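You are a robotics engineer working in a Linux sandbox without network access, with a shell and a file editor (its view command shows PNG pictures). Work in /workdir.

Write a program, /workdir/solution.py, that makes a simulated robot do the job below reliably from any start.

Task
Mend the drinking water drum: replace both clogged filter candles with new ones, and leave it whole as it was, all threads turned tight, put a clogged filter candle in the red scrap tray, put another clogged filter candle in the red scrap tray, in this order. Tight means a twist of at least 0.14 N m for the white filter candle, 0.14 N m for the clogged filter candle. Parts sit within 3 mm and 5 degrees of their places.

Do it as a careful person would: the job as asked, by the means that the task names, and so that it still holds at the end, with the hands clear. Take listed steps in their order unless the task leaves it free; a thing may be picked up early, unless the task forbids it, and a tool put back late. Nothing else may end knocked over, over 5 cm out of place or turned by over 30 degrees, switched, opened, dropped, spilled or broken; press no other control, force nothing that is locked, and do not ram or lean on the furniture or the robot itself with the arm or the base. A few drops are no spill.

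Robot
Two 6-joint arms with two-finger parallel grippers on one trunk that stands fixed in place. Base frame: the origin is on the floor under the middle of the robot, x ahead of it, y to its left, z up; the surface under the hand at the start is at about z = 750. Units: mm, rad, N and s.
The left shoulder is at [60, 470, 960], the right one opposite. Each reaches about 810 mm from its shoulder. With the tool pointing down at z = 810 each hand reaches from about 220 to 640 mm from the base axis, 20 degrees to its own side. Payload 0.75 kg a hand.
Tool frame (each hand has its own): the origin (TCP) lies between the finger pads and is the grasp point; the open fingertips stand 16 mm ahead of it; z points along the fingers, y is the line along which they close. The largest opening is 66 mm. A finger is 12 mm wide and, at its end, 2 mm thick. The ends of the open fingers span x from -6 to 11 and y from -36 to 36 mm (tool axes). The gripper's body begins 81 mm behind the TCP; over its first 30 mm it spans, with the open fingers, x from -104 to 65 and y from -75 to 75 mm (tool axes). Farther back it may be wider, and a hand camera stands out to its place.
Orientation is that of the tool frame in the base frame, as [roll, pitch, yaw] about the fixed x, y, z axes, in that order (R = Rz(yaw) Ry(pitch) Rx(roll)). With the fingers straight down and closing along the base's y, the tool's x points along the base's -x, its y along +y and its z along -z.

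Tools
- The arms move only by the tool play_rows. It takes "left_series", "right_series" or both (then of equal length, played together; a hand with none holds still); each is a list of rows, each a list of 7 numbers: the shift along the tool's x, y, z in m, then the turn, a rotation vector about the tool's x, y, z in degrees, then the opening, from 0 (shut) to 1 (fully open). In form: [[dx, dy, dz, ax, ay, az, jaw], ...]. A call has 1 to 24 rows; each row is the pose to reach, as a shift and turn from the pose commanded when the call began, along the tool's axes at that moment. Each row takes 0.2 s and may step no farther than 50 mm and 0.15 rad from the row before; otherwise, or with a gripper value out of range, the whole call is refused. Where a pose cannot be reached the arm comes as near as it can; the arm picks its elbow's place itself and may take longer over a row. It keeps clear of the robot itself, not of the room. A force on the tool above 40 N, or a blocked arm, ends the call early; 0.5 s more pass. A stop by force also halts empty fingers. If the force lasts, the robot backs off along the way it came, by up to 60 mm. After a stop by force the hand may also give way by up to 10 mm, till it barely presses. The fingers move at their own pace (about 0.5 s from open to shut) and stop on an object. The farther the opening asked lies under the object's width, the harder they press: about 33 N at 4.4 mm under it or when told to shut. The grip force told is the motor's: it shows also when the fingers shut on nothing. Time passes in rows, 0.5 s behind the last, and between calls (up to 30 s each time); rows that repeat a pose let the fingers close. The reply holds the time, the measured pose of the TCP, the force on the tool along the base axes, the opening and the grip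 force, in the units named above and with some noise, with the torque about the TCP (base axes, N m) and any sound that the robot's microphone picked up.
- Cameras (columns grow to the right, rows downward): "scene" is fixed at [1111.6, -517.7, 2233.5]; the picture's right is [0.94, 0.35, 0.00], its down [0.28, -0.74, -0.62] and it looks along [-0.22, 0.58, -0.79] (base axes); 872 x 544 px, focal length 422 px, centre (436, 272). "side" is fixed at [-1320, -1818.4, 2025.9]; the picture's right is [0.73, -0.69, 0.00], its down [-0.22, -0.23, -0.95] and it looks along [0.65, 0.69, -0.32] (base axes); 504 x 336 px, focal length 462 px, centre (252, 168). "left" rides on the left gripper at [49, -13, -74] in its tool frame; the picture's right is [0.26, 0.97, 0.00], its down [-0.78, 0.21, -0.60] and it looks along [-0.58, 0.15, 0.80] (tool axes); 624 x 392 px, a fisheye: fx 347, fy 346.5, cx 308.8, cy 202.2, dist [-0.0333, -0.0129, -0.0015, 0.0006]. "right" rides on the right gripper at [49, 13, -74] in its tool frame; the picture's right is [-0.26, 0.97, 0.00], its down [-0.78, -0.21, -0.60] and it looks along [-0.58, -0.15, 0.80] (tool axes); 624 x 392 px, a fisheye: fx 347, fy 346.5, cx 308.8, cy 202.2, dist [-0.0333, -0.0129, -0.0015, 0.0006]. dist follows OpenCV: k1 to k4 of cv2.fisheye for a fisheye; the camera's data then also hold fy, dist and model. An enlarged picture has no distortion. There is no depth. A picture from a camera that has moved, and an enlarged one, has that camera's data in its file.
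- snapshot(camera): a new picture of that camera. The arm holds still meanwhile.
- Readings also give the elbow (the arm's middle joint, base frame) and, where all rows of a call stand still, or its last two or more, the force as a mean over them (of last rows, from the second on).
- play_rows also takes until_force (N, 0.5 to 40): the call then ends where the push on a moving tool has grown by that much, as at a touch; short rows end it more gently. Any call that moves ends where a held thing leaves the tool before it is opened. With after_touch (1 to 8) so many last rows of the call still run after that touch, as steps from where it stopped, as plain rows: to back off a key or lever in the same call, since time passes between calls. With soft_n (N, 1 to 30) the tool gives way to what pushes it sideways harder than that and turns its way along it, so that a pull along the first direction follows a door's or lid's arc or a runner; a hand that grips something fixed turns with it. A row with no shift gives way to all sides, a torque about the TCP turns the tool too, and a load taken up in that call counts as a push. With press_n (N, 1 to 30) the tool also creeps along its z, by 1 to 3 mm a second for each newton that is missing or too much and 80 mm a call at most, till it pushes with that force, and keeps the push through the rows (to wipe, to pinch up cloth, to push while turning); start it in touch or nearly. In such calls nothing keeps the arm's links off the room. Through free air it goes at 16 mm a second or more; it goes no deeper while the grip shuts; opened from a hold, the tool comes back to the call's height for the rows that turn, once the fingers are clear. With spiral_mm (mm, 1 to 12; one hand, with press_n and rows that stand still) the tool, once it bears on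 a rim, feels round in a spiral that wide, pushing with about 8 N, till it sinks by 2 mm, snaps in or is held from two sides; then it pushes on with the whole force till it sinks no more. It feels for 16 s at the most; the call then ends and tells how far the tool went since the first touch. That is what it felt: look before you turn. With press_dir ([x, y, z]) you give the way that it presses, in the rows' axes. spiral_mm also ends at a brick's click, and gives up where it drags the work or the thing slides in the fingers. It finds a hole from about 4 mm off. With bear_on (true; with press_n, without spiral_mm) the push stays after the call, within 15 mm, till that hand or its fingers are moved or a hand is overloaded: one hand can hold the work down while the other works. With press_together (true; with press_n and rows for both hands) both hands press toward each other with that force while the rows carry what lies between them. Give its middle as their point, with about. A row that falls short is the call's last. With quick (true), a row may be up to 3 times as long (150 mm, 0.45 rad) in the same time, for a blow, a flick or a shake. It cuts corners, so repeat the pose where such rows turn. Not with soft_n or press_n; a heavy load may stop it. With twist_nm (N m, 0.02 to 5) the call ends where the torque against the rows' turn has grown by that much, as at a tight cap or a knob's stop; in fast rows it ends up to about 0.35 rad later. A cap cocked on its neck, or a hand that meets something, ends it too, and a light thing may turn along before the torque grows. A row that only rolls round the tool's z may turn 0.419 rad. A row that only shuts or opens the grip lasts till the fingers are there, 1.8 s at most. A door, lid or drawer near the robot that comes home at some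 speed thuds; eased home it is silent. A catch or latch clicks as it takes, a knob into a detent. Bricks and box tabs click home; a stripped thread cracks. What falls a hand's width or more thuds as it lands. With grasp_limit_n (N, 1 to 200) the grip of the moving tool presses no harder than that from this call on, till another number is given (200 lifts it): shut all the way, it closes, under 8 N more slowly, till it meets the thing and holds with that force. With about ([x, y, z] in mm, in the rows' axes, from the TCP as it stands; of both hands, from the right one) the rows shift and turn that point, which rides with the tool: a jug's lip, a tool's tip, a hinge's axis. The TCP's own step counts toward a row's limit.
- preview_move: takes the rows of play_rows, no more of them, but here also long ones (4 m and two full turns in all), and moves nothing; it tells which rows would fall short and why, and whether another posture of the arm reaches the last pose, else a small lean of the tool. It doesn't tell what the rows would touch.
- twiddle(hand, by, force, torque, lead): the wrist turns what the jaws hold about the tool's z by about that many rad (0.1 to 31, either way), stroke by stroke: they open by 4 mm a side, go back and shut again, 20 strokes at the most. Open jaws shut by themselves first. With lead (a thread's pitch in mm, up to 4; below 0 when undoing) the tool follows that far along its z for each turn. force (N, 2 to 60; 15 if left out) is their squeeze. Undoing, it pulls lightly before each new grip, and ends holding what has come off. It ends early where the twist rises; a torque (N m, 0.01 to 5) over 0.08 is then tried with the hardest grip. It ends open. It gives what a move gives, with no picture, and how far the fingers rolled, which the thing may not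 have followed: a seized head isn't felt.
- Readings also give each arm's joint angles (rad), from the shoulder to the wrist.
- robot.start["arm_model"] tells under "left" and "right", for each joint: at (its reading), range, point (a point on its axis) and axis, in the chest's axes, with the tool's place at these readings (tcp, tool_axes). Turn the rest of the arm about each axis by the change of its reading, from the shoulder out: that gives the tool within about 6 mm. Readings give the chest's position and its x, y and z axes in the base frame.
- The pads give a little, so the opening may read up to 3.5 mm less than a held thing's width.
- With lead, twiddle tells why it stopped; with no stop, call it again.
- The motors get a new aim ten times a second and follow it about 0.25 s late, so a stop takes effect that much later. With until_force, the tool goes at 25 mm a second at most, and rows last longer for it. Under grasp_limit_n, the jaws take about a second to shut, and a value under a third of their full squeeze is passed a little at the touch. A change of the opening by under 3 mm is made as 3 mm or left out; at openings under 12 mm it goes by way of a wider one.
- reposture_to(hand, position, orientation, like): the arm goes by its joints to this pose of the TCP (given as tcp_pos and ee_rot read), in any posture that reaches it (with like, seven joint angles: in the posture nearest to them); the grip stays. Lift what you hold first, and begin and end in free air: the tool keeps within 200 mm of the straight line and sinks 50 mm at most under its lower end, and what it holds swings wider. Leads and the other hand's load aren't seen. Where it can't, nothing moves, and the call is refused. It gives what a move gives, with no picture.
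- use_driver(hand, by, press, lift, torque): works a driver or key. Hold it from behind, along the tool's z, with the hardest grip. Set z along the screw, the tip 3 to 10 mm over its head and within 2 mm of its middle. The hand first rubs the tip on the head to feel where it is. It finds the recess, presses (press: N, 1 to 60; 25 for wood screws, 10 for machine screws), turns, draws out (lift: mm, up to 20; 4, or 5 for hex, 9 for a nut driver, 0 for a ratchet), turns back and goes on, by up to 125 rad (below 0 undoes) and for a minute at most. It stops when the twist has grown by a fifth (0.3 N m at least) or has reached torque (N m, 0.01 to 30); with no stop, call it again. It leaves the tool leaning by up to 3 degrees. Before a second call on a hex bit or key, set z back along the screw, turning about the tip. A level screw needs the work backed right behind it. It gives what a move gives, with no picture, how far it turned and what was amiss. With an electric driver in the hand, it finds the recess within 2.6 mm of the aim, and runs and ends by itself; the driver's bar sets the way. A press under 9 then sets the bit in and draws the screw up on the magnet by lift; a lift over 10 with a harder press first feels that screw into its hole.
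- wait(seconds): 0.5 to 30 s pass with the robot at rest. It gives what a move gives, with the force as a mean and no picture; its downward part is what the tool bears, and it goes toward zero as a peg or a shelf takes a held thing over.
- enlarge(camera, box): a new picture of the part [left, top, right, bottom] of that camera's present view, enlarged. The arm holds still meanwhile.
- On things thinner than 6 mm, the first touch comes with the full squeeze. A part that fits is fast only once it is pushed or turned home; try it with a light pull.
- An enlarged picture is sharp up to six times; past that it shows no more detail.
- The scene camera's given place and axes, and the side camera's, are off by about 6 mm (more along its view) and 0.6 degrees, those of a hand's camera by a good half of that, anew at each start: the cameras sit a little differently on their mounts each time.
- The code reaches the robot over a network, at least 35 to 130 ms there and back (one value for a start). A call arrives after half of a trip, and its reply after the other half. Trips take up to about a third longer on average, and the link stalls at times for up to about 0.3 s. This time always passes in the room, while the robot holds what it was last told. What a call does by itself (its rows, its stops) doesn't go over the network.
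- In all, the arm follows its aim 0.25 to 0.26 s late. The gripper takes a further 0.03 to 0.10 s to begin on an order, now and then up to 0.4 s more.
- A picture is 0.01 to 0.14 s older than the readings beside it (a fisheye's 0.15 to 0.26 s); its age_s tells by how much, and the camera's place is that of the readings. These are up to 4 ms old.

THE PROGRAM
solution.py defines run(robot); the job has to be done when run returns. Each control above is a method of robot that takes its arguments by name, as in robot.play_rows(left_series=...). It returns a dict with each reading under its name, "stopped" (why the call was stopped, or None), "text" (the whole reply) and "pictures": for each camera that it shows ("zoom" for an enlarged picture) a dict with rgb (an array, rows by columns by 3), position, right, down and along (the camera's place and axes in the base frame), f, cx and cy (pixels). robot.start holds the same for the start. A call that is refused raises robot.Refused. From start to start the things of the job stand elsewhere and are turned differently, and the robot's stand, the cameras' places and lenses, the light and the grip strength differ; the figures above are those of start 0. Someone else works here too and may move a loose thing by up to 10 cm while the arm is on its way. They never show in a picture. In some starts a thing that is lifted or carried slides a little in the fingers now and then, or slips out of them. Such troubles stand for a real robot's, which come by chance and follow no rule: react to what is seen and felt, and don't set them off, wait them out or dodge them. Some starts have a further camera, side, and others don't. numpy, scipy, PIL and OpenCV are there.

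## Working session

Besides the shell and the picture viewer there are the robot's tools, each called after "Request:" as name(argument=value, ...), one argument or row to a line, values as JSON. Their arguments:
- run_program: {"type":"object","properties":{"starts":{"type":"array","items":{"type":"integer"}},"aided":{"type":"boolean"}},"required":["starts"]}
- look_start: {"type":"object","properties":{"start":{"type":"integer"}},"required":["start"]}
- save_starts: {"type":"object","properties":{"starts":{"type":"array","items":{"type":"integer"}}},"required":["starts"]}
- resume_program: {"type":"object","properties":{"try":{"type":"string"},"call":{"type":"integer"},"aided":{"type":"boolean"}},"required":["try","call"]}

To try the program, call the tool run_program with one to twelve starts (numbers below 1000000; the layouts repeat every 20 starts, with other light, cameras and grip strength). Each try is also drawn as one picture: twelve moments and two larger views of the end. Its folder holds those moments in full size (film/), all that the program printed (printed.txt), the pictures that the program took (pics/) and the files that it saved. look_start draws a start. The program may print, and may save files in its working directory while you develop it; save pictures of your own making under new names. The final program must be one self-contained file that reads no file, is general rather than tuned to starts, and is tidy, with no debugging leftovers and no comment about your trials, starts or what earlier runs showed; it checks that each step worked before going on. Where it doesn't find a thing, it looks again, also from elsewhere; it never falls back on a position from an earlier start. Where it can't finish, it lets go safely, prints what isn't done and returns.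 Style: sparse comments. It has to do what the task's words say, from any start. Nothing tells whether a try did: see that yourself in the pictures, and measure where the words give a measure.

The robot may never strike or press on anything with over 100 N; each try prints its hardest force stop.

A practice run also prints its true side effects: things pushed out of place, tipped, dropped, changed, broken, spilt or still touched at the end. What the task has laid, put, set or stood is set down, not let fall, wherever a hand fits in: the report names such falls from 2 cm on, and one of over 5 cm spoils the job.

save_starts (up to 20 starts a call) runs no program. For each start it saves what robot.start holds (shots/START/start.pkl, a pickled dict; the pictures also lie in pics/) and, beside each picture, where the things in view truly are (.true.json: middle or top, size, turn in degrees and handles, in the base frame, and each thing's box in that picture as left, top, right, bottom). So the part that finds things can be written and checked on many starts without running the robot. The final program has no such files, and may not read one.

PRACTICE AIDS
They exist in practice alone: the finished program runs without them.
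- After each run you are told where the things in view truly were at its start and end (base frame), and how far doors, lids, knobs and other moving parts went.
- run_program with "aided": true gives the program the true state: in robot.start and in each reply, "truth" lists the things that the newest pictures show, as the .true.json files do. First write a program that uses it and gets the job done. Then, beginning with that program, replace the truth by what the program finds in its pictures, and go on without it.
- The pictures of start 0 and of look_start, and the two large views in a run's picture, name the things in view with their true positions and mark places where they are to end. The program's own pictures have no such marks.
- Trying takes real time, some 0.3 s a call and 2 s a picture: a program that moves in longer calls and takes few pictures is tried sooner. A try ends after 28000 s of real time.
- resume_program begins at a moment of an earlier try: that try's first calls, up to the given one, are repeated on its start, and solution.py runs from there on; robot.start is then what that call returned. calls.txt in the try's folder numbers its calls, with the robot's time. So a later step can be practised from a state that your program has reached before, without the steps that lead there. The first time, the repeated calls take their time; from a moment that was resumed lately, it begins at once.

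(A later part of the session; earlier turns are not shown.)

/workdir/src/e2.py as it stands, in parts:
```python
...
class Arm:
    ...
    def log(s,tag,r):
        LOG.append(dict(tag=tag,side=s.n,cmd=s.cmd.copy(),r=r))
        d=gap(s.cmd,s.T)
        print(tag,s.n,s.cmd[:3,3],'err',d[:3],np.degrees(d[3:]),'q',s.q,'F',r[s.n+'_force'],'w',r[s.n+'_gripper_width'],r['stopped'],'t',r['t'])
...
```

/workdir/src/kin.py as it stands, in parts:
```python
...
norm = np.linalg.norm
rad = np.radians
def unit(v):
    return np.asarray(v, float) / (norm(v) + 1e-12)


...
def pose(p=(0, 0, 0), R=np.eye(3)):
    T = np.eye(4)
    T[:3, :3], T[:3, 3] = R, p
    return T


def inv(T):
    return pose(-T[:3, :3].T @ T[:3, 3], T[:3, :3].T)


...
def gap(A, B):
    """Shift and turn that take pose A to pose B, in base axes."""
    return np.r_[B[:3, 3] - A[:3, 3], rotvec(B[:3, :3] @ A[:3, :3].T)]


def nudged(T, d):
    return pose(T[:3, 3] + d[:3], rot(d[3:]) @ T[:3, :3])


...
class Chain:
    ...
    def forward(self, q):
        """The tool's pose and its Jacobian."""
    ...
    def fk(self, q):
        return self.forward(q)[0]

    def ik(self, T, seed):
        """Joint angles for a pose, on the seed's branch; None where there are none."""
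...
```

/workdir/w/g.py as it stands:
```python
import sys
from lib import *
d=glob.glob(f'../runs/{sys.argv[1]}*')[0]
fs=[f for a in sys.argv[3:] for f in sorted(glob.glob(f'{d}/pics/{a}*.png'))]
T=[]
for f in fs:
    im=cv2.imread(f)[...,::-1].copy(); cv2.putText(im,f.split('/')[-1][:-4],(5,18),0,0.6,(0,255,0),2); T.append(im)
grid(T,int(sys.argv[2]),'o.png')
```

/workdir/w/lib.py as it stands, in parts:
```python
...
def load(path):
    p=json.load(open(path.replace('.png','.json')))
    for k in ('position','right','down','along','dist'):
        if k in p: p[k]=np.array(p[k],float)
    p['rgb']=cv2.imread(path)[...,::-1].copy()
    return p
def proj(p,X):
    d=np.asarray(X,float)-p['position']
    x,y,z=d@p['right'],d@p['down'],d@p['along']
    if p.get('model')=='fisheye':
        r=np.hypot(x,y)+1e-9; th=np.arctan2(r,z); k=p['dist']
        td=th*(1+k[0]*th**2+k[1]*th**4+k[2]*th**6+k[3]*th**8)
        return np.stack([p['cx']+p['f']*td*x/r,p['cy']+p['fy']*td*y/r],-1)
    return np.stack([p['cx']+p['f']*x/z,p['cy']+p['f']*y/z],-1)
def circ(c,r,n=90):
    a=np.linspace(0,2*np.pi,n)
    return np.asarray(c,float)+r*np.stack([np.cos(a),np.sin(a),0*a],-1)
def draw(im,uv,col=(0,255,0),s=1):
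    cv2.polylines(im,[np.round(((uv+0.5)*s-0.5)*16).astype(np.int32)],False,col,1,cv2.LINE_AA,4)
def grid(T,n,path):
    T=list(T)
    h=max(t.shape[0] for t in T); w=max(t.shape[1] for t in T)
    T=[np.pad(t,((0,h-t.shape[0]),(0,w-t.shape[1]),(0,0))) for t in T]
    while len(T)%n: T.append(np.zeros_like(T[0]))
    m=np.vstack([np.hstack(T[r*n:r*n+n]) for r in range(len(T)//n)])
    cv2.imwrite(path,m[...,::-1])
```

```bash
cd /workdir; ls runs/005_start8; cut -c1-200 runs/005_start8/printed.txt
```

```text
calls.txt
film
film.png
log.pkl
pics
printed.txt
solution.py
jump left [ 390.  350. 1060.] err [-0.6 -1.6  1.1] [ 0.1   0.21 -0.07] q [ 0.35 -0.02  1.6   0.    1.57  0.  ] F [1.6, -1.8, 7.2] w 65.9 None t 1.4
jump left [ 420.  410. 1080.] err [-2.4 -0.3 -4.9] [0.11 0.94 0.23] q [ 0.17  0.02  1.49  0.    1.64 -0.5 ] F [-14.4, 1.5, -8.7] w 65.9 None t 2.6
jump left [ 420.  290. 1080.] err [-2.1  3.  -5.5] [ 0.29  0.93 -0.07] q [0.46 0.15 1.33 0.   1.68 0.49] F [-14.3, 7.6, -8.3] w 65.9 None t 4.1
jump left [ 480.  430. 1080.] err [-1.9 -2.  -4.8] [0.28 0.89 0.21] q [ 0.1   0.23  1.23 -0.    1.71 -1.19] F [-17.9, 1.2, -10.4] w 65.9 None t 6.2
jump left [ 480.  290. 1060.] err [ 0.   0.6 -2. ] [ 0.37  0.6  -0.12] q [0.4  0.23 1.29 0.   1.46 1.8 ] F [2.7, 0.0, 5.5] w 65.9 None t 9.3
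jump left [ 540.  350. 1060.] err [-0.3 -1.5 -3.1] [0.17 0.38 0.11] q [ 0.25  0.24  1.31 -0.    1.25 -2.9 ] F [3.3, -1.0, 5.9] w 65.9 None t 13.6
jump left [ 540.  350. 1060.] err [-0.3 -0.3 -4.5] [ 0.23  0.56 -0.38] q [0.25 0.24 1.31 0.   1.25 2.89] F [-7.6, 0.9, -1.4] w 65.9 None t 18.6
no ik [ 450.  380. 1150.]
jump left [ 390.  350. 1060.] err [  4.   -0.7 -11.4] [0.52 1.52 0.21] q [0.35 0.01 1.6  0.   1.56 0.  ] F [15.6, -5.2, 5.5] w 65.9 None t 21.6
jump left [ 440.  310. 1050.] err [-3.8  2.6 -6.4] [ 0.36  1.57 -0.11] q [ 0.54  0.05  1.6  -0.3   1.35  1.08] F [-12.0, 7.4, -5.3] w 65.9 None t 23.3
jump left [ 440.  390. 1050.] err [  2.   -0.6 -13.2] [0.23 2.21 0.1 ] q [ 0.06  0.01  1.68  0.31  1.33 -1.1 ] F [17.0, -1.4, 4.7] w 65.9 None t 25.7
jump left [ 390.  350. 1060.] err [  0.4   0.1 -13.9] [0.66 2.08 0.04] q [ 0.35  0.    1.62  0.    1.56 -0.  ] F [-2.8, 1.0, -9.5] w 65.9 None t 27.4
jump left [ 300.  500. 1100.] err [ 5.  -1.5 -5.2] [ 0.08  1.05 -0.49] q [-0.12 -0.35  1.81 -0.    1.7   0.  ] F [12.1, 1.4, 7.0] w 65.9 None t 28.8
jump right [ 393. -135. 1016.] err [  0.7   2.3 -20.8] [-1.85  1.96 -0.07] q [0.79 0.45 1.15 0.   1.59 0.  ] F [15.2, 16.1, 3.7] w 65.9 None t 30.3
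jump right [ 423. -195. 1046.] err [  2.2   3.1 -20.1] [-1.3   1.83  0.48] q [0.65 0.38 1.16 0.   1.64 0.49] F [14.8, 11.6, 3.0] w 65.9 None t 31.5
jump right [ 363.  -75. 1016.] err [-0.3 -2.7 -6.2] [-0.73  0.5  -0.36] q [ 0.92  0.52  1.    0.    1.65 -0.5 ] F [-11.5, -15.6, -5.9] w 65.9 None t 33.1
jump right [ 423. -235. 1016.] err [  1.    2.  -17.7] [-1.36  2.1  -0.31] q [ 0.58  0.3   1.38  0.    1.51 -1.19] F [15.6, 9.6, 3.4] w 65.9 None t 34.5
jump right [ 463. -135. 1016.] err [  1.3  -0.1 -22.1] [-1.67  1.85  0.11] q [0.69 0.2  1.68 0.01 0.61 2.89] F [11.6, 9.4, -1.0] w 65.9 None t 38.3
jump right [ 463. -135. 1016.] err [  0.    0.4 -21.6] [-1.5   2.05 -0.1 ] q [ 0.69  0.19  1.68  0.    0.61 -2.9 ] F [10.0, 9.6, 0.1] w 65.9 None t 43.4
jump right [ 393. -185.  986.] err [ -0.9   0.9 -13.9] [-1.42  1.6   0.31] q [ 0.71 -0.09  2.33 -0.04 -0.11  2.93] F [9.6, 8.9, -2.9] w 65.9 None t 48.5
no ik [ 393. -185.  986.]
jump right [ 393. -135. 1016.] err [-0.1 -2.7 -5.7] [-0.63  0.67 -0.46] q [0.78 0.41 1.17 0.   1.58 0.  ] F [-12.3, -13.0, -6.5] w 65.9 None t 51.5
```

```bash
cd /workdir/w; cat > t3.py <<'E'
import sys; sys.path.insert(0,'../src')
from kin import *
import pickle
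np.set_printoptions(precision=2,suppress=True,linewidth=200)
for run in ('005_start8','005_start2'):
    s,LOG=pickle.load(open(f'../runs/{run}/log.pkl','rb'))
    for side in ('left','right'):
        c=Chain(s,side); E=[];TT=[]
        for e in LOG:
            if e['tag']!='jump' or e['side']!=side: continue
            r=e['r']; q=np.array(r[side+'_joint angles'])[c.live]
            qc=c.ik(e['cmd'],q); T,J=c.forward(q)
            Tm=pose(r[side+'_tcp_pos'],Rotation.from_euler('xyz',r[side+'_ee_rot']).as_matrix())
            J=J.copy(); J[:3]/=1000
            tau=J.T@np.r_[r[side+'_force'],r[side+'_ft_torque']]
            if run=='005_start8': print(side,np.degrees(q-qc),tau,gap(T,Tm)[:3])
            E.append(q-qc); TT.append(tau)
        E=np.array(E);TT=np.array(TT)
        for j in range(6):
            A=np.c_[TT[:,j],np.ones(len(E))]; x=np.linalg.lstsq(A,np.degrees(E[:,j]),rcond=None)[0]
            print(run,side,j,x,np.std(A@x-np.degrees(E[:,j])).round(3))
E
python3 t3.py; python3 g.py 005_start8 3 002 006 010 012 018 025 033 037 039; ls ../runs/005_start8/pics | grep png | tr '\n' ' '
```

```text
left [ 0.26  0.26 -0.36  0.    0.42  0.15] [ 0.41 -1.99 -2.25  0.33 -0.09 -0.01] [-0.27 -0.    0.83]
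left [0.13 0.19 0.76 0.02 0.02 0.26] [0.33 1.19 4.92 0.15 2.55 0.01] [-0.2   0.23  0.2 ]
left [-0.41 -0.07  1.14  0.09 -0.17 -0.41] [-0.21  1.59  5.39 -0.21  3.34  0.01] [-0.59 -0.57 -0.05]
left [ 0.31  0.25  0.67 -0.13  0.06  0.49] [0.22 1.98 5.68 0.19 3.22 0.03] [-0.13 -0.33  0.52]
left [-0.12  0.54 -0.41 -0.05  0.58 -0.16] [-0.47 -1.95 -1.96 -0.11 -0.35  0.01] [-0.66 -0.34  0.2 ]
left [ 0.26  0.4   0.03 -0.1  -0.01  0.26] [ 0.08 -2.28 -2.48 -0.03 -0.73 -0.02] [-0.41  0.52  0.52]
left [ 0.04  0.45  0.15 -0.01  0.1  -0.29] [ 0.47 -0.34  1.58  0.25  1.21  0.03] [-0.18 -0.    0.49]
left [-0.19  1.92 -0.07  0.   -0.21  0.04] [-0.19 -0.57 -5.17 -0.16 -3.33  0.05] [-0.3  -0.42  0.09]
left [-0.27  0.2   0.67  0.63  0.52 -0.67] [-0.97  1.3   5.08  0.41  3.28 -0.01] [-0.15  0.45 -0.26]
left [ 0.19  1.98 -0.17 -0.21  0.16  0.4 ] [-0.77 -0.2  -5.03  0.37 -3.18  0.01] [-0.74  0.21 -0.55]
left [-0.14  1.64  0.73  0.11 -0.21 -0.07] [ 0.01  2.77  3.1   0.08  0.21 -0.  ] [-0.44 -0.07 -0.08]
left [ 0.52  1.52 -0.26 -0.17 -0.24  0.04] [ 0.04 -0.39 -4.4   0.07 -2.71 -0.03] [-0.39 -0.53 -0.09]
005_start8 left 0 [0.27 0.07] 0.236
005_start8 left 1 [-0.01  0.77] 0.725
005_start8 left 2 [0.11 0.2 ] 0.228
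005_start8 left 3 [ 0.25 -0.01] 0.202
005_start8 left 4 [0.03 0.08] 0.267
005_start8 left 5 [ 1.1 -0. ] 0.329
right [ 0.02  2.73 -0.25  0.11  0.31  0.16] [ 0.22 -0.66 -5.38  0.03 -4.05  0.04] [-0.28  0.49  0.45]
right [ 0.04  2.43  0.1   0.09 -0.36 -0.4 ] [ 0.17 -0.46 -4.77  0.07 -4.05 -0.04] [-0.72  0.09 -0.19]
right [-0.11  0.23  0.9   0.02 -0.16  0.21] [-0.23  2.01  5.32 -0.13  3.89  0.03] [ 0.25 -0.57  0.46]
right [ 0.17  2.49 -0.11  0.04  0.16  0.37] [-0.24 -0.5  -4.94 -0.15 -3.34  0.03] [ 0.15 -0.25  0.52]
right [-0.16  2.31  0.08  0.28  0.15 -0.58] [-0.06  1.26 -3.08 -0.13 -2.02 -0.09] [-0.1  -0.06 -0.03]
right [-0.06  2.13  0.21  0.22  0.15 -0.06] [ 0.48  0.62 -3.28  0.04 -2.01 -0.02] [-0.4   0.2  -0.28]
right [ 0.04  1.73 -0.11 -2.02  0.53  1.78] [ 0.17  1.78 -2.29  0.04 -0.54  0.05] [-0.35 -0.    0.09]
right [-0.26  0.27  0.61  0.   -0.03  0.22] [-0.31  1.83  5.21 -0.14  3.23  0.07] [-0.41  0.08 -0.31]
005_start8 right 0 [ 0.14 -0.04] 0.122
005_start8 right 1 [-0.71  2.31] 0.545
005_start8 right 2 [0.08 0.31] 0.145
005_start8 right 3 [-2.49 -0.27] 0.674
005_start8 right 4 [-0.02  0.07] 0.255
005_start8 right 5 [8.86 0.15] 0.495
005_start2 left 0 [0.25 0.12] 0.219
005_start2 left 1 [-0.38  1.52] 0.43
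005_start2 left 2 [0.07 0.24] 0.261
005_start2 left 3 [-0.04  0.03] 0.166
005_start2 left 4 [-0.01  0.08] 0.248
005_start2 left 5 [12.65  0.02] 0.166
005_start2 right 0 [0.45 0.09] 0.147
005_start2 right 1 [0.18 1.04] 0.86
005_start2 right 2 [0.1  0.17] 0.076
005_start2 right 3 [ 0.21 -0.02] 0.122
005_start2 right 4 [-0.1  0.2] 0.238
005_start2 right 5 [2.21 0.  ] 0.375
000_left.png 000_right.png 000_scene.png 000_side.png 002_left.png 004_left.png 006_left.png 009_left.png 011_left.png 014_left.png 017_left.png 019_left.png 021_left.png 024_left.png 026_left.png 029_right.png 032_right.png 034_right.png 036_right.png 039_right.png 042_right.png 045_right.png 047_right.png 
```

```bash
cd /workdir/w; cat > t4.py <<'E'
from lib import *
s,LOG=pickle.load(open(f'../runs/005_start8/log.pkl','rb'))
T=[]
lid=np.array([480,350,0.])
def seg(a,b): return np.linspace(a,b,40)
for e in LOG:
    if e['tag']!='snap': continue
    p=e['r']['pictures'][e['side']]; im=p['rgb'].copy()
    draw(im,proj(p,circ(lid+[0,0,919],113))); draw(im,proj(p,circ(lid+[0,0,952],15)))
    for y in (-445,-535):
        draw(im,proj(p,circ(lid+[-95,y,890],15))); draw(im,proj(p,circ(lid+[-95,y,785],26)))
    for (x0,x1,y0,y1,z) in [(-145,415,-635,235,759),(-42,128,-595,-375,814)]:
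        C=[lid+[x0,y0,z],lid+[x1,y0,z],lid+[x1,y1,z],lid+[x0,y1,z]]
        for k in range(4): 
            P=seg(C[k],C[(k+1)%4]); P=P[(P-p['position'])@p['along']>10]
            if len(P)>1: draw(im,proj(p,P))
    T.append(cv2.resize(im,None,fx=0.66,fy=0.66,interpolation=cv2.INTER_AREA))
grid(T[:8]+T[11:],4,'o.png')
E
python3 t4.py
```

```text
(no output)
```

View /workdir/w/o.png

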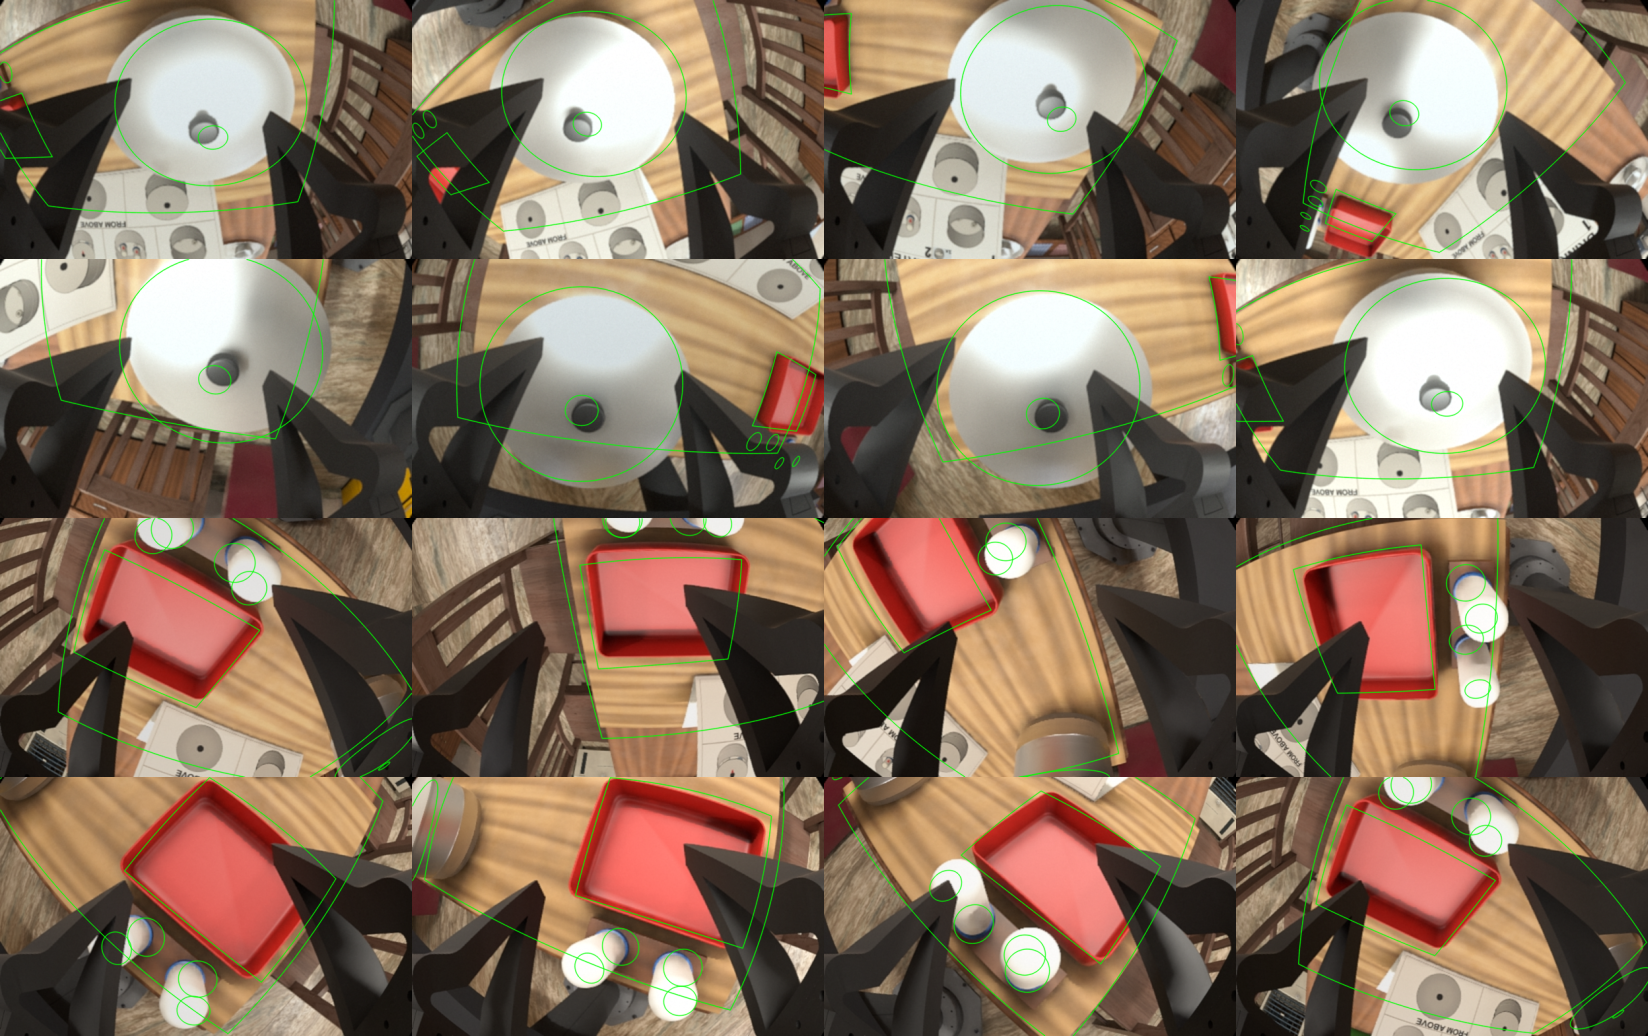

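```bash
cd /workdir/w; cat > t5.py <<'E'
import sys; sys.path.insert(0,'../src')
from kin import *
from lib import proj,circ,draw,grid,pickle
from scipy.optimize import least_squares
np.set_printoptions(precision=2,suppress=True,linewidth=200)
def camT(p): 
    return pose(p['position'],Rotation.from_matrix(np.c_[p['right'],p['down'],p['along']]).as_matrix())
def withT(p,T): 
    q=dict(p); q.update(position=T[:3,3],right=T[:3,0],down=T[:3,1],along=T[:3,2]); return q
def model(lid,ex):
    P=[];D=[];K=[]
    def add(Q,k):
        P.append((Q[1:]+Q[:-1])/2); D.append(np.diff(Q,axis=0)*0.01); K.append(np.full(len(Q)-1,k))
    add(circ(lid+[0,0,ex[0]],113,150),0)
    C=[lid+[-145,-635,759],lid+[415,-635,759],lid+[415,235,759],lid+[-145,235,759]]
    for k in (0,2,3): add(np.linspace(C[k],C[(k+1)%4],100),1)
    C=[lid+[-42,-595,814],lid+[128,-595,814],lid+[128,-375,814],lid+[-42,-375,814]]
    for k in range(4):
        a,b=C[k],C[(k+1)%4]; u=unit(b-a); add(np.linspace(a+25*u,b-25*u,30),2)
    C=[lid+[ex[1],-416,ex[2]],lid+[ex[3],-416,ex[4]],lid+[ex[3],4,ex[4]],lid+[ex[1],4,ex[2]]]
    for k in (0,2,3): add(np.linspace(C[k],C[(k+1)%4],50),3)
    return np.vstack(P),np.vstack(D),np.concatenate(K)
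def edges(p,img,P,D,w,K):
    uv=proj(p,P); t=proj(p,P+D)-uv; t/=norm(t,axis=1)[:,None]+1e-12; n=np.c_[t[:,1],-t[:,0]]
    s=np.arange(-w-2,w+2.01,0.5); G=(uv[:,None]+s[None,:,None]*n[:,None]).astype(np.float32)
    prof=sum(cv2.remap(img,*(G+k*t[:,None].astype(np.float32)).transpose(2,0,1),cv2.INTER_LINEAR,borderMode=cv2.BORDER_REPLICATE) for k in (-1.5,0,1.5))/3
    d=prof[:,4:]-prof[:,:-4]; g=norm(d,axis=2); s=s[2:-2]
    dark=np.minimum(prof[:,4:].max(2),prof[:,:-4].max(2))<60
    g[dark]=0
    red=prof[...,0]-2*prof[...,1]+prof[...,2]; gr=abs(red[:,4:]-red[:,:-4]); g[K==2]=np.where(dark,0,gr)[K==2]
    sc=g*np.exp(-0.5*(s/(0.7*w))**2); i=np.clip(sc.argmax(1),1,len(s)-2); a=np.arange(len(P))
    for _ in range(2): i=np.clip(i+(g[a,i+1]>g[a,i])*1-(g[a,i-1]>g[a,i])*1,1,len(s)-2)
    off=s[i]+0.5*np.clip(0.5*(g[a,i-1]-g[a,i+1])/(g[a,i-1]-2*g[a,i]+g[a,i+1]-1e-6),-1,1)
    ok=(g[a,i]>12)&(uv[:,0]>3)&(uv[:,0]<620)&(uv[:,1]>3)&(uv[:,1]<388)&((P-p['position'])@p['along']>20)
    return uv+off[:,None]*n,n,ok
def fit(p,lid,ex):
    img=cv2.GaussianBlur(p['rgb'].astype(np.float32),(0,0),0.7); T0=camT(p); P,D,K=model(lid,ex); best=None
    for a,b in [(0,0),(1,0),(-1,0),(0,1),(0,-1),(1,1),(-1,1),(1,-1),(-1,-1)]:
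        x=np.r_[0,0,0,T0[:3,:3]@[a*0.04,b*0.04,0]]
        for w in (16,12,8,6,4,3):
            E,n,ok=edges(withT(p,nudged(T0,x)),img,P,D,w,K)
            f=lambda x: np.r_[((proj(withT(p,nudged(T0,x)),P[ok])-E[ok])*n[ok]).sum(1),x[:3]/10,x[3:]/0.05]
            x=least_squares(f,x,loss='cauchy',f_scale=w/6,x_scale=[1,1,1,.005,.005,.005],max_nfev=6).x
        r=f(x)[:-6]; sc=np.exp(-r**2/2).sum()
        if best is None or sc>best[0]: best=(sc,x,E[ok],ok,n[ok])
    return best
if __name__=='__main__':
  ex=[919,222,761,372,1022]; OUT={}
  for run,lid in (('005_start8',[480,350,0]),('005_start2',[530,250,0])):
    s,LOG=pickle.load(open(f'../runs/{run}/log.pkl','rb')); lid=np.array(lid,float); TT=[]
    for e in LOG:
        if e['tag']!='snap': continue
        side=e['side']; p=e['r']['pictures'][side]; sc,x,E,ok,n=fit(p,lid,ex)
        T0=camT(p); T1=nudged(T0,x); tool=T1@inv(T0)@e['T']; d=gap(e['T'],tool)
        c=Chain(s,side); J=c.forward(e['q'])[1]
        print(side,int(sc),'q',e['q'],'dx',d[:3].round(1),np.degrees(d[3:]).round(1),'dq',np.degrees(np.linalg.solve(J,d)).round(1))
        im=p['rgb'].copy(); P,D,K=model(lid,ex)
        for u in proj(withT(p,T1),P[(P-T1[:3,3])@T1[:3,2]>20]): cv2.circle(im,(int(u[0]+.5),int(u[1]+.5)),1,(0,200,0),-1)
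        TT.append(cv2.resize(im,None,fx=0.66,fy=0.66,interpolation=cv2.INTER_AREA))
    grid(TT[:8]+TT[11:],4,f'o_{run}.png')
E
time python3 t5.py
```

```text
left 218 q [ 0.35 -0.02  1.6   0.    1.57  0.  ] dx [1.8 0.5 2.8] [ 5.2 -1.1 -1.7] dq [ 2.8  0.8 -1.5 -5.3  1.5  1.1]
left 259 q [ 0.17  0.02  1.49  0.    1.64 -0.5 ] dx [-0.6 -0.2 -1.6] [ 5.4 -1.  -1.2] dq [ 3.1 -0.2  0.5 -5.5 -0.4  1.6]
left 211 q [0.46 0.15 1.33 0.   1.68 0.49] dx [ 1.   4.3 -2.9] [ 5.2 -2.1 -2.4] dq [ 2.2  0.1  0.5 -5.6 -0.1 -0.8]
left 333 q [ 0.1   0.23  1.23 -0.    1.71 -1.19] dx [ 0.8  3.1 -0.6] [ 4.9 -0.6 -1.1] dq [ 1.9  0.   0.1 -5.  -0.2  0.2]
left 159 q [0.4  0.23 1.29 0.   1.46 1.8 ] dx [-1.2 -2.9 -2.8] [ 5.1 -2.1 -2.6] dq [ 2.8  0.   0.5 -5.5 -0.5 -0.1]
left 258 q [ 0.25  0.24  1.31 -0.    1.25 -2.9 ] dx [ 2.  -4.1  1.5] [ 5.1 -1.7 -1.8] dq [ 2.5  0.3 -0.7 -5.5 -0.1  0.6]
left 213 q [0.25 0.24 1.31 0.   1.25 2.89] dx [ 1.9 -7.   0.1] [ 5.6 -1.6 -2.7] dq [ 3.   0.6 -0.9 -5.9  0.1  0.2]
left 208 q [0.35 0.01 1.6  0.   1.56 0.  ] dx [4.4 3.8 0.8] [ 5.3 -0.9 -2. ] dq [ 2.2  1.2 -1.6 -5.3  1.4  0.3]
left 157 q [ 0.54  0.05  1.6  -0.3   1.35  1.08] dx [2.6 3.4 2.3] [ 4.  -1.4 -3.2] dq [ 1.2  0.   0.2 -3.8  0.  -1.9]
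left 317 q [ 0.06  0.01  1.68  0.31  1.33 -1.1 ] dx [-0.3  4.4 -7.1] [ 5.2 -0.2 -2.3] dq [ 1.8  0.4 -0.2 -5.2 -0.1  0.1]
left 207 q [ 0.35  0.    1.62  0.    1.56 -0.  ] dx [ 4.   4.7 -0.6] [ 4.6 -0.8 -3. ] dq [ 1.7  0.9 -1.  -4.6  0.9 -1.1]
right 260 q [0.79 0.45 1.15 0.   1.59 0.  ] dx [ 6.   5.6 -1.1] [-3.1 -2.5  0.3] dq [ 1.6  2.2 -3.4 -3.9  1.6  1.5]
right 219 q [0.65 0.38 1.16 0.   1.64 0.49] dx [ 7.3  4.3 -3.4] [-3.4 -2.3  1.8] dq [ 1.7  2.1 -2.6 -4.1  0.7 -0.3]
right 243 q [ 0.92  0.52  1.    0.    1.65 -0.5 ] dx [ 4.5  3.  -1.4] [-3.  -2.7 -0.1] dq [ 1.4  2.  -3.  -3.9  1.8  1.3]
right 187 q [ 0.58  0.3   1.38  0.    1.51 -1.19] dx [ 0.2 16.5  3.8] [-6.6 -2.6  1. ] dq [ 4.9  2.8 -4.8 -6.8  3.5  4.7]
right 206 q [0.69 0.2  1.68 0.01 0.61 2.89] dx [-0.7  1.2 -4.3] [-3.3 -2.3  2.1] dq [ 1.2  0.4  0.2 -4.6 -0.2  0.6]
right 210 q [ 0.69  0.19  1.68  0.    0.61 -2.9 ] dx [-2.3  2.6 -5.1] [-3.3 -2.1  1.8] dq [ 1.5  0.5  0.1 -5.1 -0.1  1.5]
right 246 q [ 0.71 -0.09  2.33 -0.04 -0.11  2.93] dx [-5.6  7.2 -4.5] [-2.6 -1.5  3.2] dq [ 1.1  0.7 -0.1 -2.7 -0.  -1. ]
right 298 q [0.78 0.41 1.17 0.   1.58 0.  ] dx [ 6.6  2.8 -2.4] [-3.  -2.6  0.5] dq [ 1.3  1.7 -2.3 -3.9  0.8  0.8]
left 251 q [ 0.53  0.28  1.21 -0.    1.66  0.  ] dx [1.8 1.8 1.2] [-2.4  3.3  4.8] dq [-2.   1.4 -2.3  3.8  2.5  3.1]
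left 289 q [ 0.38  0.3   1.12 -0.    1.74 -0.5 ] dx [ 0.9 -4.4 -4.3] [-2.2  2.2  5. ] dq [-0.8  1.4 -1.3  2.9  1.1  4.6]
left 255 q [ 0.6   0.58  0.67 -0.    1.91  0.49] dx [ 4.3  6.  -2.9] [-1.7  2.5  2.7] dq [-2.   1.2 -1.6  3.   1.5  1.6]
left 331 q [ 0.29  0.58  0.72 -0.    1.89 -1.2 ] dx [-0.6 -1.3 -3.5] [-2.3  1.8  4.1] dq [-1.   0.9 -0.8  3.   1.   4. ]
left 147 q [0.53 0.65 0.64 0.   1.71 1.8 ] dx [ 4.2 12.  -0.4] [-3.8  2.4  5. ] dq [-2.8 -0.9  1.7  4.2 -0.6  3.4]
left 293 q [ 0.39  0.62  0.77  0.    1.45 -2.9 ] dx [-2.9  4.6 -3.4] [-3.3  2.   3.8] dq [-1.3 -1.   2.3  2.9 -0.7  3.2]
left 208 q [0.39 0.62 0.77 0.   1.45 2.9 ] dx [-3.9  4.9 -2.8] [-3.1  1.2  2.8] dq [-1.2 -2.2  4.3  2.7 -2.3  2.2]
left 239 q [0.52 0.32 1.19 0.   1.67 0.  ] dx [ 6.2  0.  -0.9] [-1.9  3.1  4.5] dq [-1.9  2.5 -3.5  3.3  2.7  2.9]
left 212 q [ 0.66  0.38  1.15 -0.29  1.46  1.02] dx [ 1.9  6.1 -5.7] [-2.9  2.3  3.7] dq [-2.   0.4 -0.2  3.5  0.4  1.8]
left 321 q [ 0.27  0.28  1.33  0.3   1.4  -1.05] dx [ 3.4 -1.8  0.1] [-2.8  3.3  4.1] dq [-1.2  1.6 -1.9  3.1  1.8  3.5]
left 256 q [ 0.52  0.29  1.21  0.01  1.67 -0.01] dx [ 4.5 -0.2 -2.5] [-2.5  2.7  3.5] dq [-1.9  1.6 -1.9  3.6  1.3  1.9]
right 233 q [ 0.55  0.32  1.29 -0.    1.53  0.  ] dx [-2.4  1.2  4.3] [-3.   0.4  0.3] dq [ 1.3  1.1 -2.4 -2.3  3.3  1.1]
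right 200 q [ 0.4   0.32  1.21 -0.    1.64  0.49] dx [ 2.  -1.5  3.3] [-2.4  1.3  1. ] dq [ 0.5  2.  -3.5 -1.7  3.7 -0.6]
right 284 q [ 0.69  0.36  1.23  0.    1.55 -0.5 ] dx [ 4.9 -4.6  4.2] [-2.7  0.5  0. ] dq [-0.   1.8 -3.5 -1.8  3.8 -0. ]
right 265 q [ 0.32  0.3   1.37 -0.    1.51 -1.19] dx [4.2 0.2 4.7] [-2.1  1.6  0.7] dq [ 0.5  2.3 -4.2 -1.5  4.1 -0.1]
right 200 q [0.47 0.15 1.73 0.01 0.6  2.89] dx [ 0.5  0.5 -1.1] [-2.2  1.2  1.2] dq [ 0.2  0.9 -2.  -0.9  3.1 -0.8]
right 251 q [ 0.48  0.15  1.74 -0.    0.6  -2.89] dx [ 1.   1.6 -1.1] [-2.2  1.   1.1] dq [ 0.4  1.  -2.  -1.3  2.8 -0.4]
right 211 q [ 0.45 -0.13  2.37 -0.   -0.11  2.9 ] dx [-3.6  4.  -4.7] [-2.2  0.4  1.7] dq [ 0.8  0.3 -0.1  1.1  1.2 -3.2]
right 257 q [0.55 0.32 1.31 0.   1.53 0.  ] dx [ 4.4 -3.8  4.7] [-2.4  0.8  0.2] dq [ 0.   1.7 -3.4 -1.6  3.6 -0.1]
real	1m17.434s
user	1m16.541s
sys	0m0.587s
```

View /workdir/w/o_005_start8.png

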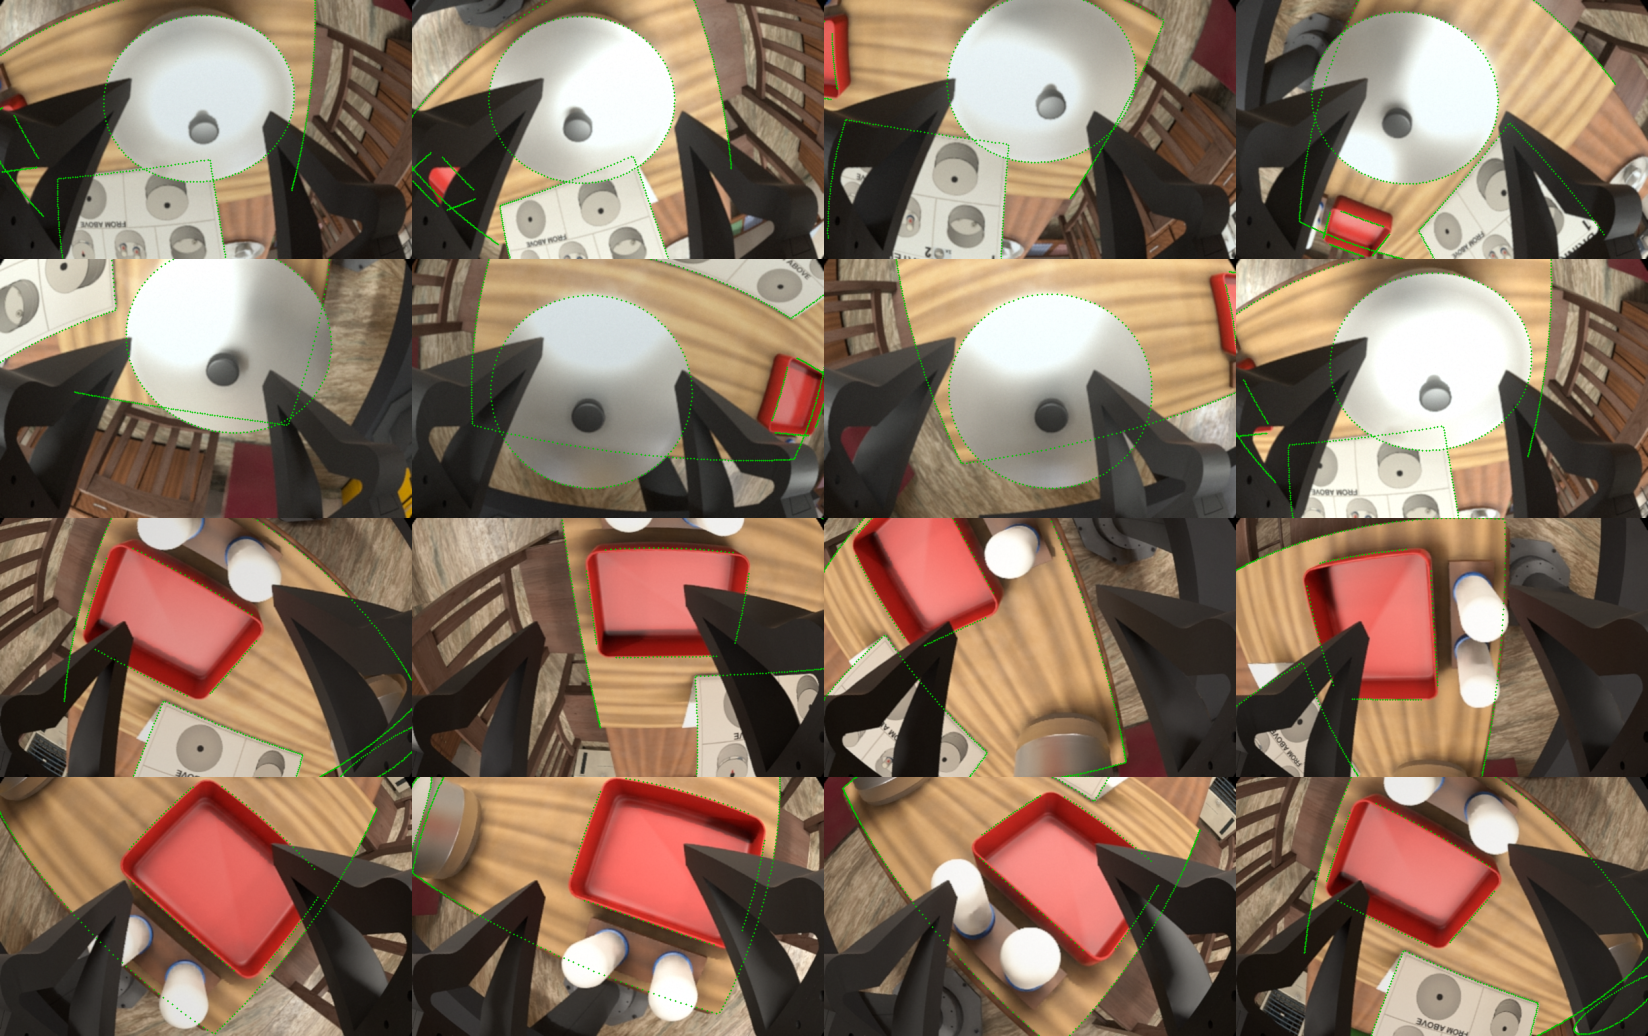

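```bash
cd /workdir/w; cat > t6.py <<'E'
from t5 import *
import os
def model2(lid,ex):
    P=[];D=[];K=[]
    def add(Q,k):
        P.append((Q[1:]+Q[:-1])/2); D.append(np.diff(Q,axis=0)*0.01); K.append(np.full(len(Q)-1,k))
    add(circ(lid+[0,0,ex[0]],ex[5],150),0)
    C=[lid+[-145,-635,759],lid+[415,-635,759],lid+[415,235,759],lid+[-145,235,759]]
    for k in (0,2,3): add(np.linspace(C[k],C[(k+1)%4],100),1)
    m=ex[6]; C=[lid+[-42+m,-595+m,ex[7]],lid+[128-m,-595+m,ex[7]],lid+[128-m,-375-m,ex[7]],lid+[-42+m,-375-m,ex[7]]]
    for k in range(4):
        a,b=C[k],C[(k+1)%4]; u=unit(b-a); add(np.linspace(a+25*u,b-25*u,30),2)
    C=[lid+[ex[1],-416,ex[2]],lid+[ex[3],-416,ex[4]],lid+[ex[3],4,ex[4]],lid+[ex[1],4,ex[2]]]
    for k in (0,2,3): add(np.linspace(C[k],C[(k+1)%4],50),3)
    return np.vstack(P),np.vstack(D),np.concatenate(K)
ex0=np.array([919,222,761,372,1022,113,0,814.])
for run,lid,side,q0 in (('005_start8',[480,350,0],'left',[2.3,.3,-.3,-5.3,.3,0]),('005_start8',[480,350,0],'right',[1.4,1.5,-2,-4.1,.8,.8]),('005_start2',[530,250,0],'left',[-1.7,1,-1,3.2,1,3]),('005_start2',[530,250,0],'right',[.5,1.5,-3,-1.6,3.5,0])):
    s,LOG=pickle.load(open(f'../runs/{run}/log.pkl','rb')); lid=np.array(lid,float); c=Chain(s,side)
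    S=[e for e in LOG if e['tag']=='snap' and e['side']==side]
    pics=[e['r']['pictures'][side] for e in S]; imgs=[cv2.GaussianBlur(p['rgb'].astype(np.float32),(0,0),0.7) for p in pics]
    qs=[c.ik(e['T'],e['q']) for e in S]; M=[inv(e['T'])@camT(p) for e,p in zip(S,pics)]
    N=len(S); sig=np.r_[np.full(6,rad(3)),3,3,3,np.full(3,rad(.4)),np.array([3,5,3,10,3,.3,1,1]),np.tile(rad([.3,.3,.3,.3,.3,.3]),N)]
    x=np.zeros(len(sig)); x[:6]=rad(q0)/sig[:6]
    def cam(v,i): return withT(pics[i],c.fk(qs[i]+v[:6]+v[20+6*i:26+6*i])@nudged(M[i],v[6:12]))
    for w in (8,6,4,3,3):
        v=x*sig; P,D,K=model2(lid,ex0+v[12:20]); obs=[edges(cam(v,i),imgs[i],P,D,w,K) for i in range(N)]
        def f(x):
            v=x*sig; P=model2(lid,ex0+v[12:20])[0]
            return np.concatenate([((proj(cam(v,i),P[ok])-E[ok])*n[ok]).sum(1) for i,(E,n,ok) in enumerate(obs)])
        for it in range(3):
            r=f(x); J=np.array([(f(x+1e-4*e)-r)/1e-4 for e in np.eye(len(x))]).T; W=1/(1+(r/(w/5))**2)/4
            x=x-np.linalg.solve(J.T@(J*W[:,None])+np.eye(len(x)),J.T@(W*r)+x)
    v=x*sig; print(run,side,'med',np.median(abs(r)).round(2),'dq',np.degrees(v[:6]),'mount',v[6:9],np.degrees(v[9:12]),'ex',ex0+v[12:20])
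    for i in range(N): print('   ',qs[i],np.degrees(v[20+6*i:26+6*i]).round(1),gap(c.fk(qs[i]),c.fk(qs[i]+v[:6]+v[20+6*i:26+6*i]))[:3].round(1))
E
time python3 t6.py
```

```text
005_start8 left med 0.27 dq [ 2.32  0.79 -1.24 -5.19  1.01  0.1 ] mount [2.37 0.49 0.1 ] [ 0.07  0.01 -0.02] ex [ 920.36  219.    764.87  365.69 1022.32  113.76    0.65  814.38]
    [ 0.35 -0.03  1.6  -0.    1.57  0.  ] [ 0.2 -0.3 -0.1  0.1  0.2  0.5] [2.3 1.2 4.4]
    [ 0.17  0.02  1.49  0.    1.64 -0.5 ] [ 0.2 -0.1  0.   0.2 -0.   0.6] [2.4 0.9 2.4]
    [0.46 0.15 1.33 0.   1.68 0.49] [-0.3  0.1  0.1 -0.2  0.  -0.7] [3.7 3.  0.7]
    [ 0.1   0.23  1.22 -0.    1.71 -1.19] [-0.1 -0.1 -0.1  0.1 -0.1  0.2] [2.4 1.  2.3]
    [ 0.4   0.22  1.29 -0.    1.46  1.8 ] [ 0.1  0.1  0.  -0.1  0.  -0.2] [ 1.5 -1.6  0.4]
    [ 0.25  0.23  1.31 -0.    1.25 -2.89] [ 0.1  0.1 -0.3 -0.1  0.   0.2] [ 2.2 -3.7  1.8]
    [0.25 0.24 1.32 0.   1.25 2.89] [ 0.2  0.  -0.2 -0.2 -0.1 -0.1] [ 2.1 -4.3  1.5]
    [0.35 0.   1.6  0.   1.56 0.  ] [-0.2  0.1 -0.1 -0.1  0.   0.1] [4.5 3.5 2.2]
    [ 0.54  0.05  1.6  -0.3   1.35  1.08] [ 0.1  0.1  0.3 -0.   0.4 -0.3] [ 2.7 -1.5  4.5]
    [ 0.06  0.    1.68  0.31  1.33 -1.1 ] [-0.1 -0.1  0.1 -0.2 -0.3  0.2] [ 0.6  2.7 -3.4]
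    [ 0.35 -0.    1.62  0.    1.56 -0.  ] [-0.2  0.1  0.   0.4 -0.1 -0.5] [3.9 2.1 1.6]
005_start8 right med 0.14 dq [ 1.53  1.01 -0.79 -4.44  0.21  0.88] mount [-3.64  1.15 -1.65] [-0.4  -0.09 -0.02] ex [ 918.37  219.04  764.57  370.6  1022.07  113.05   -0.2   813.67]
    [0.79 0.45 1.15 0.   1.59 0.  ] [ 0.1 -0.  -0.1  0.   0.1  0.4] [ 3.7  0.6 -3. ]
    [0.65 0.38 1.16 0.   1.64 0.49] [ 0.5  0.1  0.  -0.1 -0.1 -0.8] [ 2.9  2.5 -4.7]
    [ 0.91  0.51  1.   -0.    1.64 -0.5 ] [-0.3 -0.1  0.1 -0.   0.2  0.2] [ 4.7 -1.1 -3.4]
    [ 0.58  0.3   1.38 -0.    1.51 -1.19] [ 0.1  0.  -0.1  0.2 -0.1  0.2] [ 5.   0.  -2.8]
    [0.69 0.2  1.68 0.   0.61 2.89] [-0.   0.   0.  -0.1 -0.  -0.2] [-0.3  6.1 -3.9]
    [ 0.69  0.19  1.68  0.    0.61 -2.9 ] [-0.   0.1 -0.1 -0.  -0.   0.1] [ 0.   6.3 -4.1]
    [ 0.71 -0.09  2.33 -0.03 -0.11  2.93] [-0.2 -0.1  0.1  0.   0.   0. ] [-5.6 11.  -3.2]
    [0.78 0.41 1.17 0.   1.58 0.  ] [-0.1 -0.1  0.1 -0.  -0.   0.1] [ 4.7 -0.6 -3.7]
005_start2 left med 0.27 dq [-1.57  0.68 -1.09  3.17  1.41  2.76] mount [-3.42  0.52 -0.29] [ 0.24  0.27 -0.04] ex [ 920.17  219.01  764.63  366.34 1022.29  113.82    0.54  813.66]
    [ 0.53  0.29  1.21 -0.    1.66  0.  ] [ 0.  -0.2  0.2  0.1  0.2  0.6] [-1.7  1.4  1.6]
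    [ 0.38  0.3   1.12 -0.    1.74 -0.5 ] [0.1 0.1 0.  0.  0.  0.9] [-0.3  0.2 -0.5]
    [ 0.6   0.58  0.67 -0.    1.91  0.49] [-0.2 -0.1  0.  -0.1  0.2 -0.8] [1.1 6.1 1. ]
    [ 0.29  0.58  0.72 -0.    1.89 -1.2 ] [ 0.1  0.1 -0.  -0.1 -0.1  0.6] [-0.1  2.5 -0.8]
    [0.53 0.65 0.63 0.   1.71 1.8 ] [-0.2 -0.1 -0.1  0.   0.  -0.2] [1.4 5.5 1.1]
    [ 0.4   0.62  0.77 -0.    1.45 -2.89] [ 0.1  0.  -0.2 -0.1  0.   0.1] [ 0.7  4.  -0.7]
    [0.39 0.62 0.77 0.   1.45 2.9 ] [ 0.2  0.1 -0.1 -0.1 -0.1 -0.4] [ 0.9  3.6 -0.9]
    [0.52 0.32 1.19 0.   1.67 0.  ] [-0.2  0.  -0.  -0.  -0.1  0.2] [1.5 2.1 0.7]
    [ 0.66  0.37  1.15 -0.29  1.46  1.02] [-0.  -0.   0.1  0.1  0.1 -0.5] [-0.1  3.8 -3.6]
    [ 0.27  0.28  1.33  0.3   1.4  -1.05] [ 0.2  0.2  0.1 -0.2 -0.1  0.3] [1.7 0.8 1.5]
    [ 0.52  0.29  1.21  0.01  1.66 -0.01] [-0.2  0.   0.   0.3 -0.1 -0.7] [0.6 0.8 0.9]
005_start2 right med 0.18 dq [ 0.24  1.2  -2.85 -1.48  3.61 -0.33] mount [-2.22 -0.45  1.42] [ 0.19  0.06 -0.01] ex [ 919.77  220.3   764.02  373.08 1021.94  113.06   -0.11  814.02]
    [ 0.55  0.32  1.3  -0.    1.53  0.  ] [ 0.2 -0.2  0.   0.1  0.2  0.2] [-0.9 -2.4  7.3]
    [ 0.4   0.32  1.21 -0.    1.63  0.49] [ 0.3  0.1 -0.  -0.  -0.1 -0.3] [-0.5 -1.3  5. ]
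    [ 0.69  0.36  1.24  0.    1.55 -0.5 ] [-0.4 -0.1  0.  -0.1  0.1  0.1] [ 3.  -6.5  5.8]
    [ 0.32  0.3   1.37 -0.    1.51 -1.19] [ 0.   0.1 -0.1  0.  -0.1 -0. ] [ 1.5 -2.4  5.5]
    [0.48 0.15 1.73 0.   0.6  2.89] [ 0.1 -0.1  0.1  0.1  0.1 -0. ] [1.6 1.3 1.5]
    [ 0.48  0.15  1.74 -0.    0.59 -2.89] [ 0.1 -0.   0.1  0.1  0.   0. ] [2.5 1.  1.7]
    [ 0.45 -0.13  2.37  0.01 -0.11  2.89] [-0.1  0.3 -0.1 -0.2 -0.1 -0.2] [ 7.3  5.2 -0.3]
    [0.55 0.32 1.31 0.   1.53 0.  ] [-0.2 -0.1  0.   0.1 -0.1  0.2] [ 1.8 -4.4  6.5]
real	0m52.972s
user	0m58.339s
sys	0m0.877s
```

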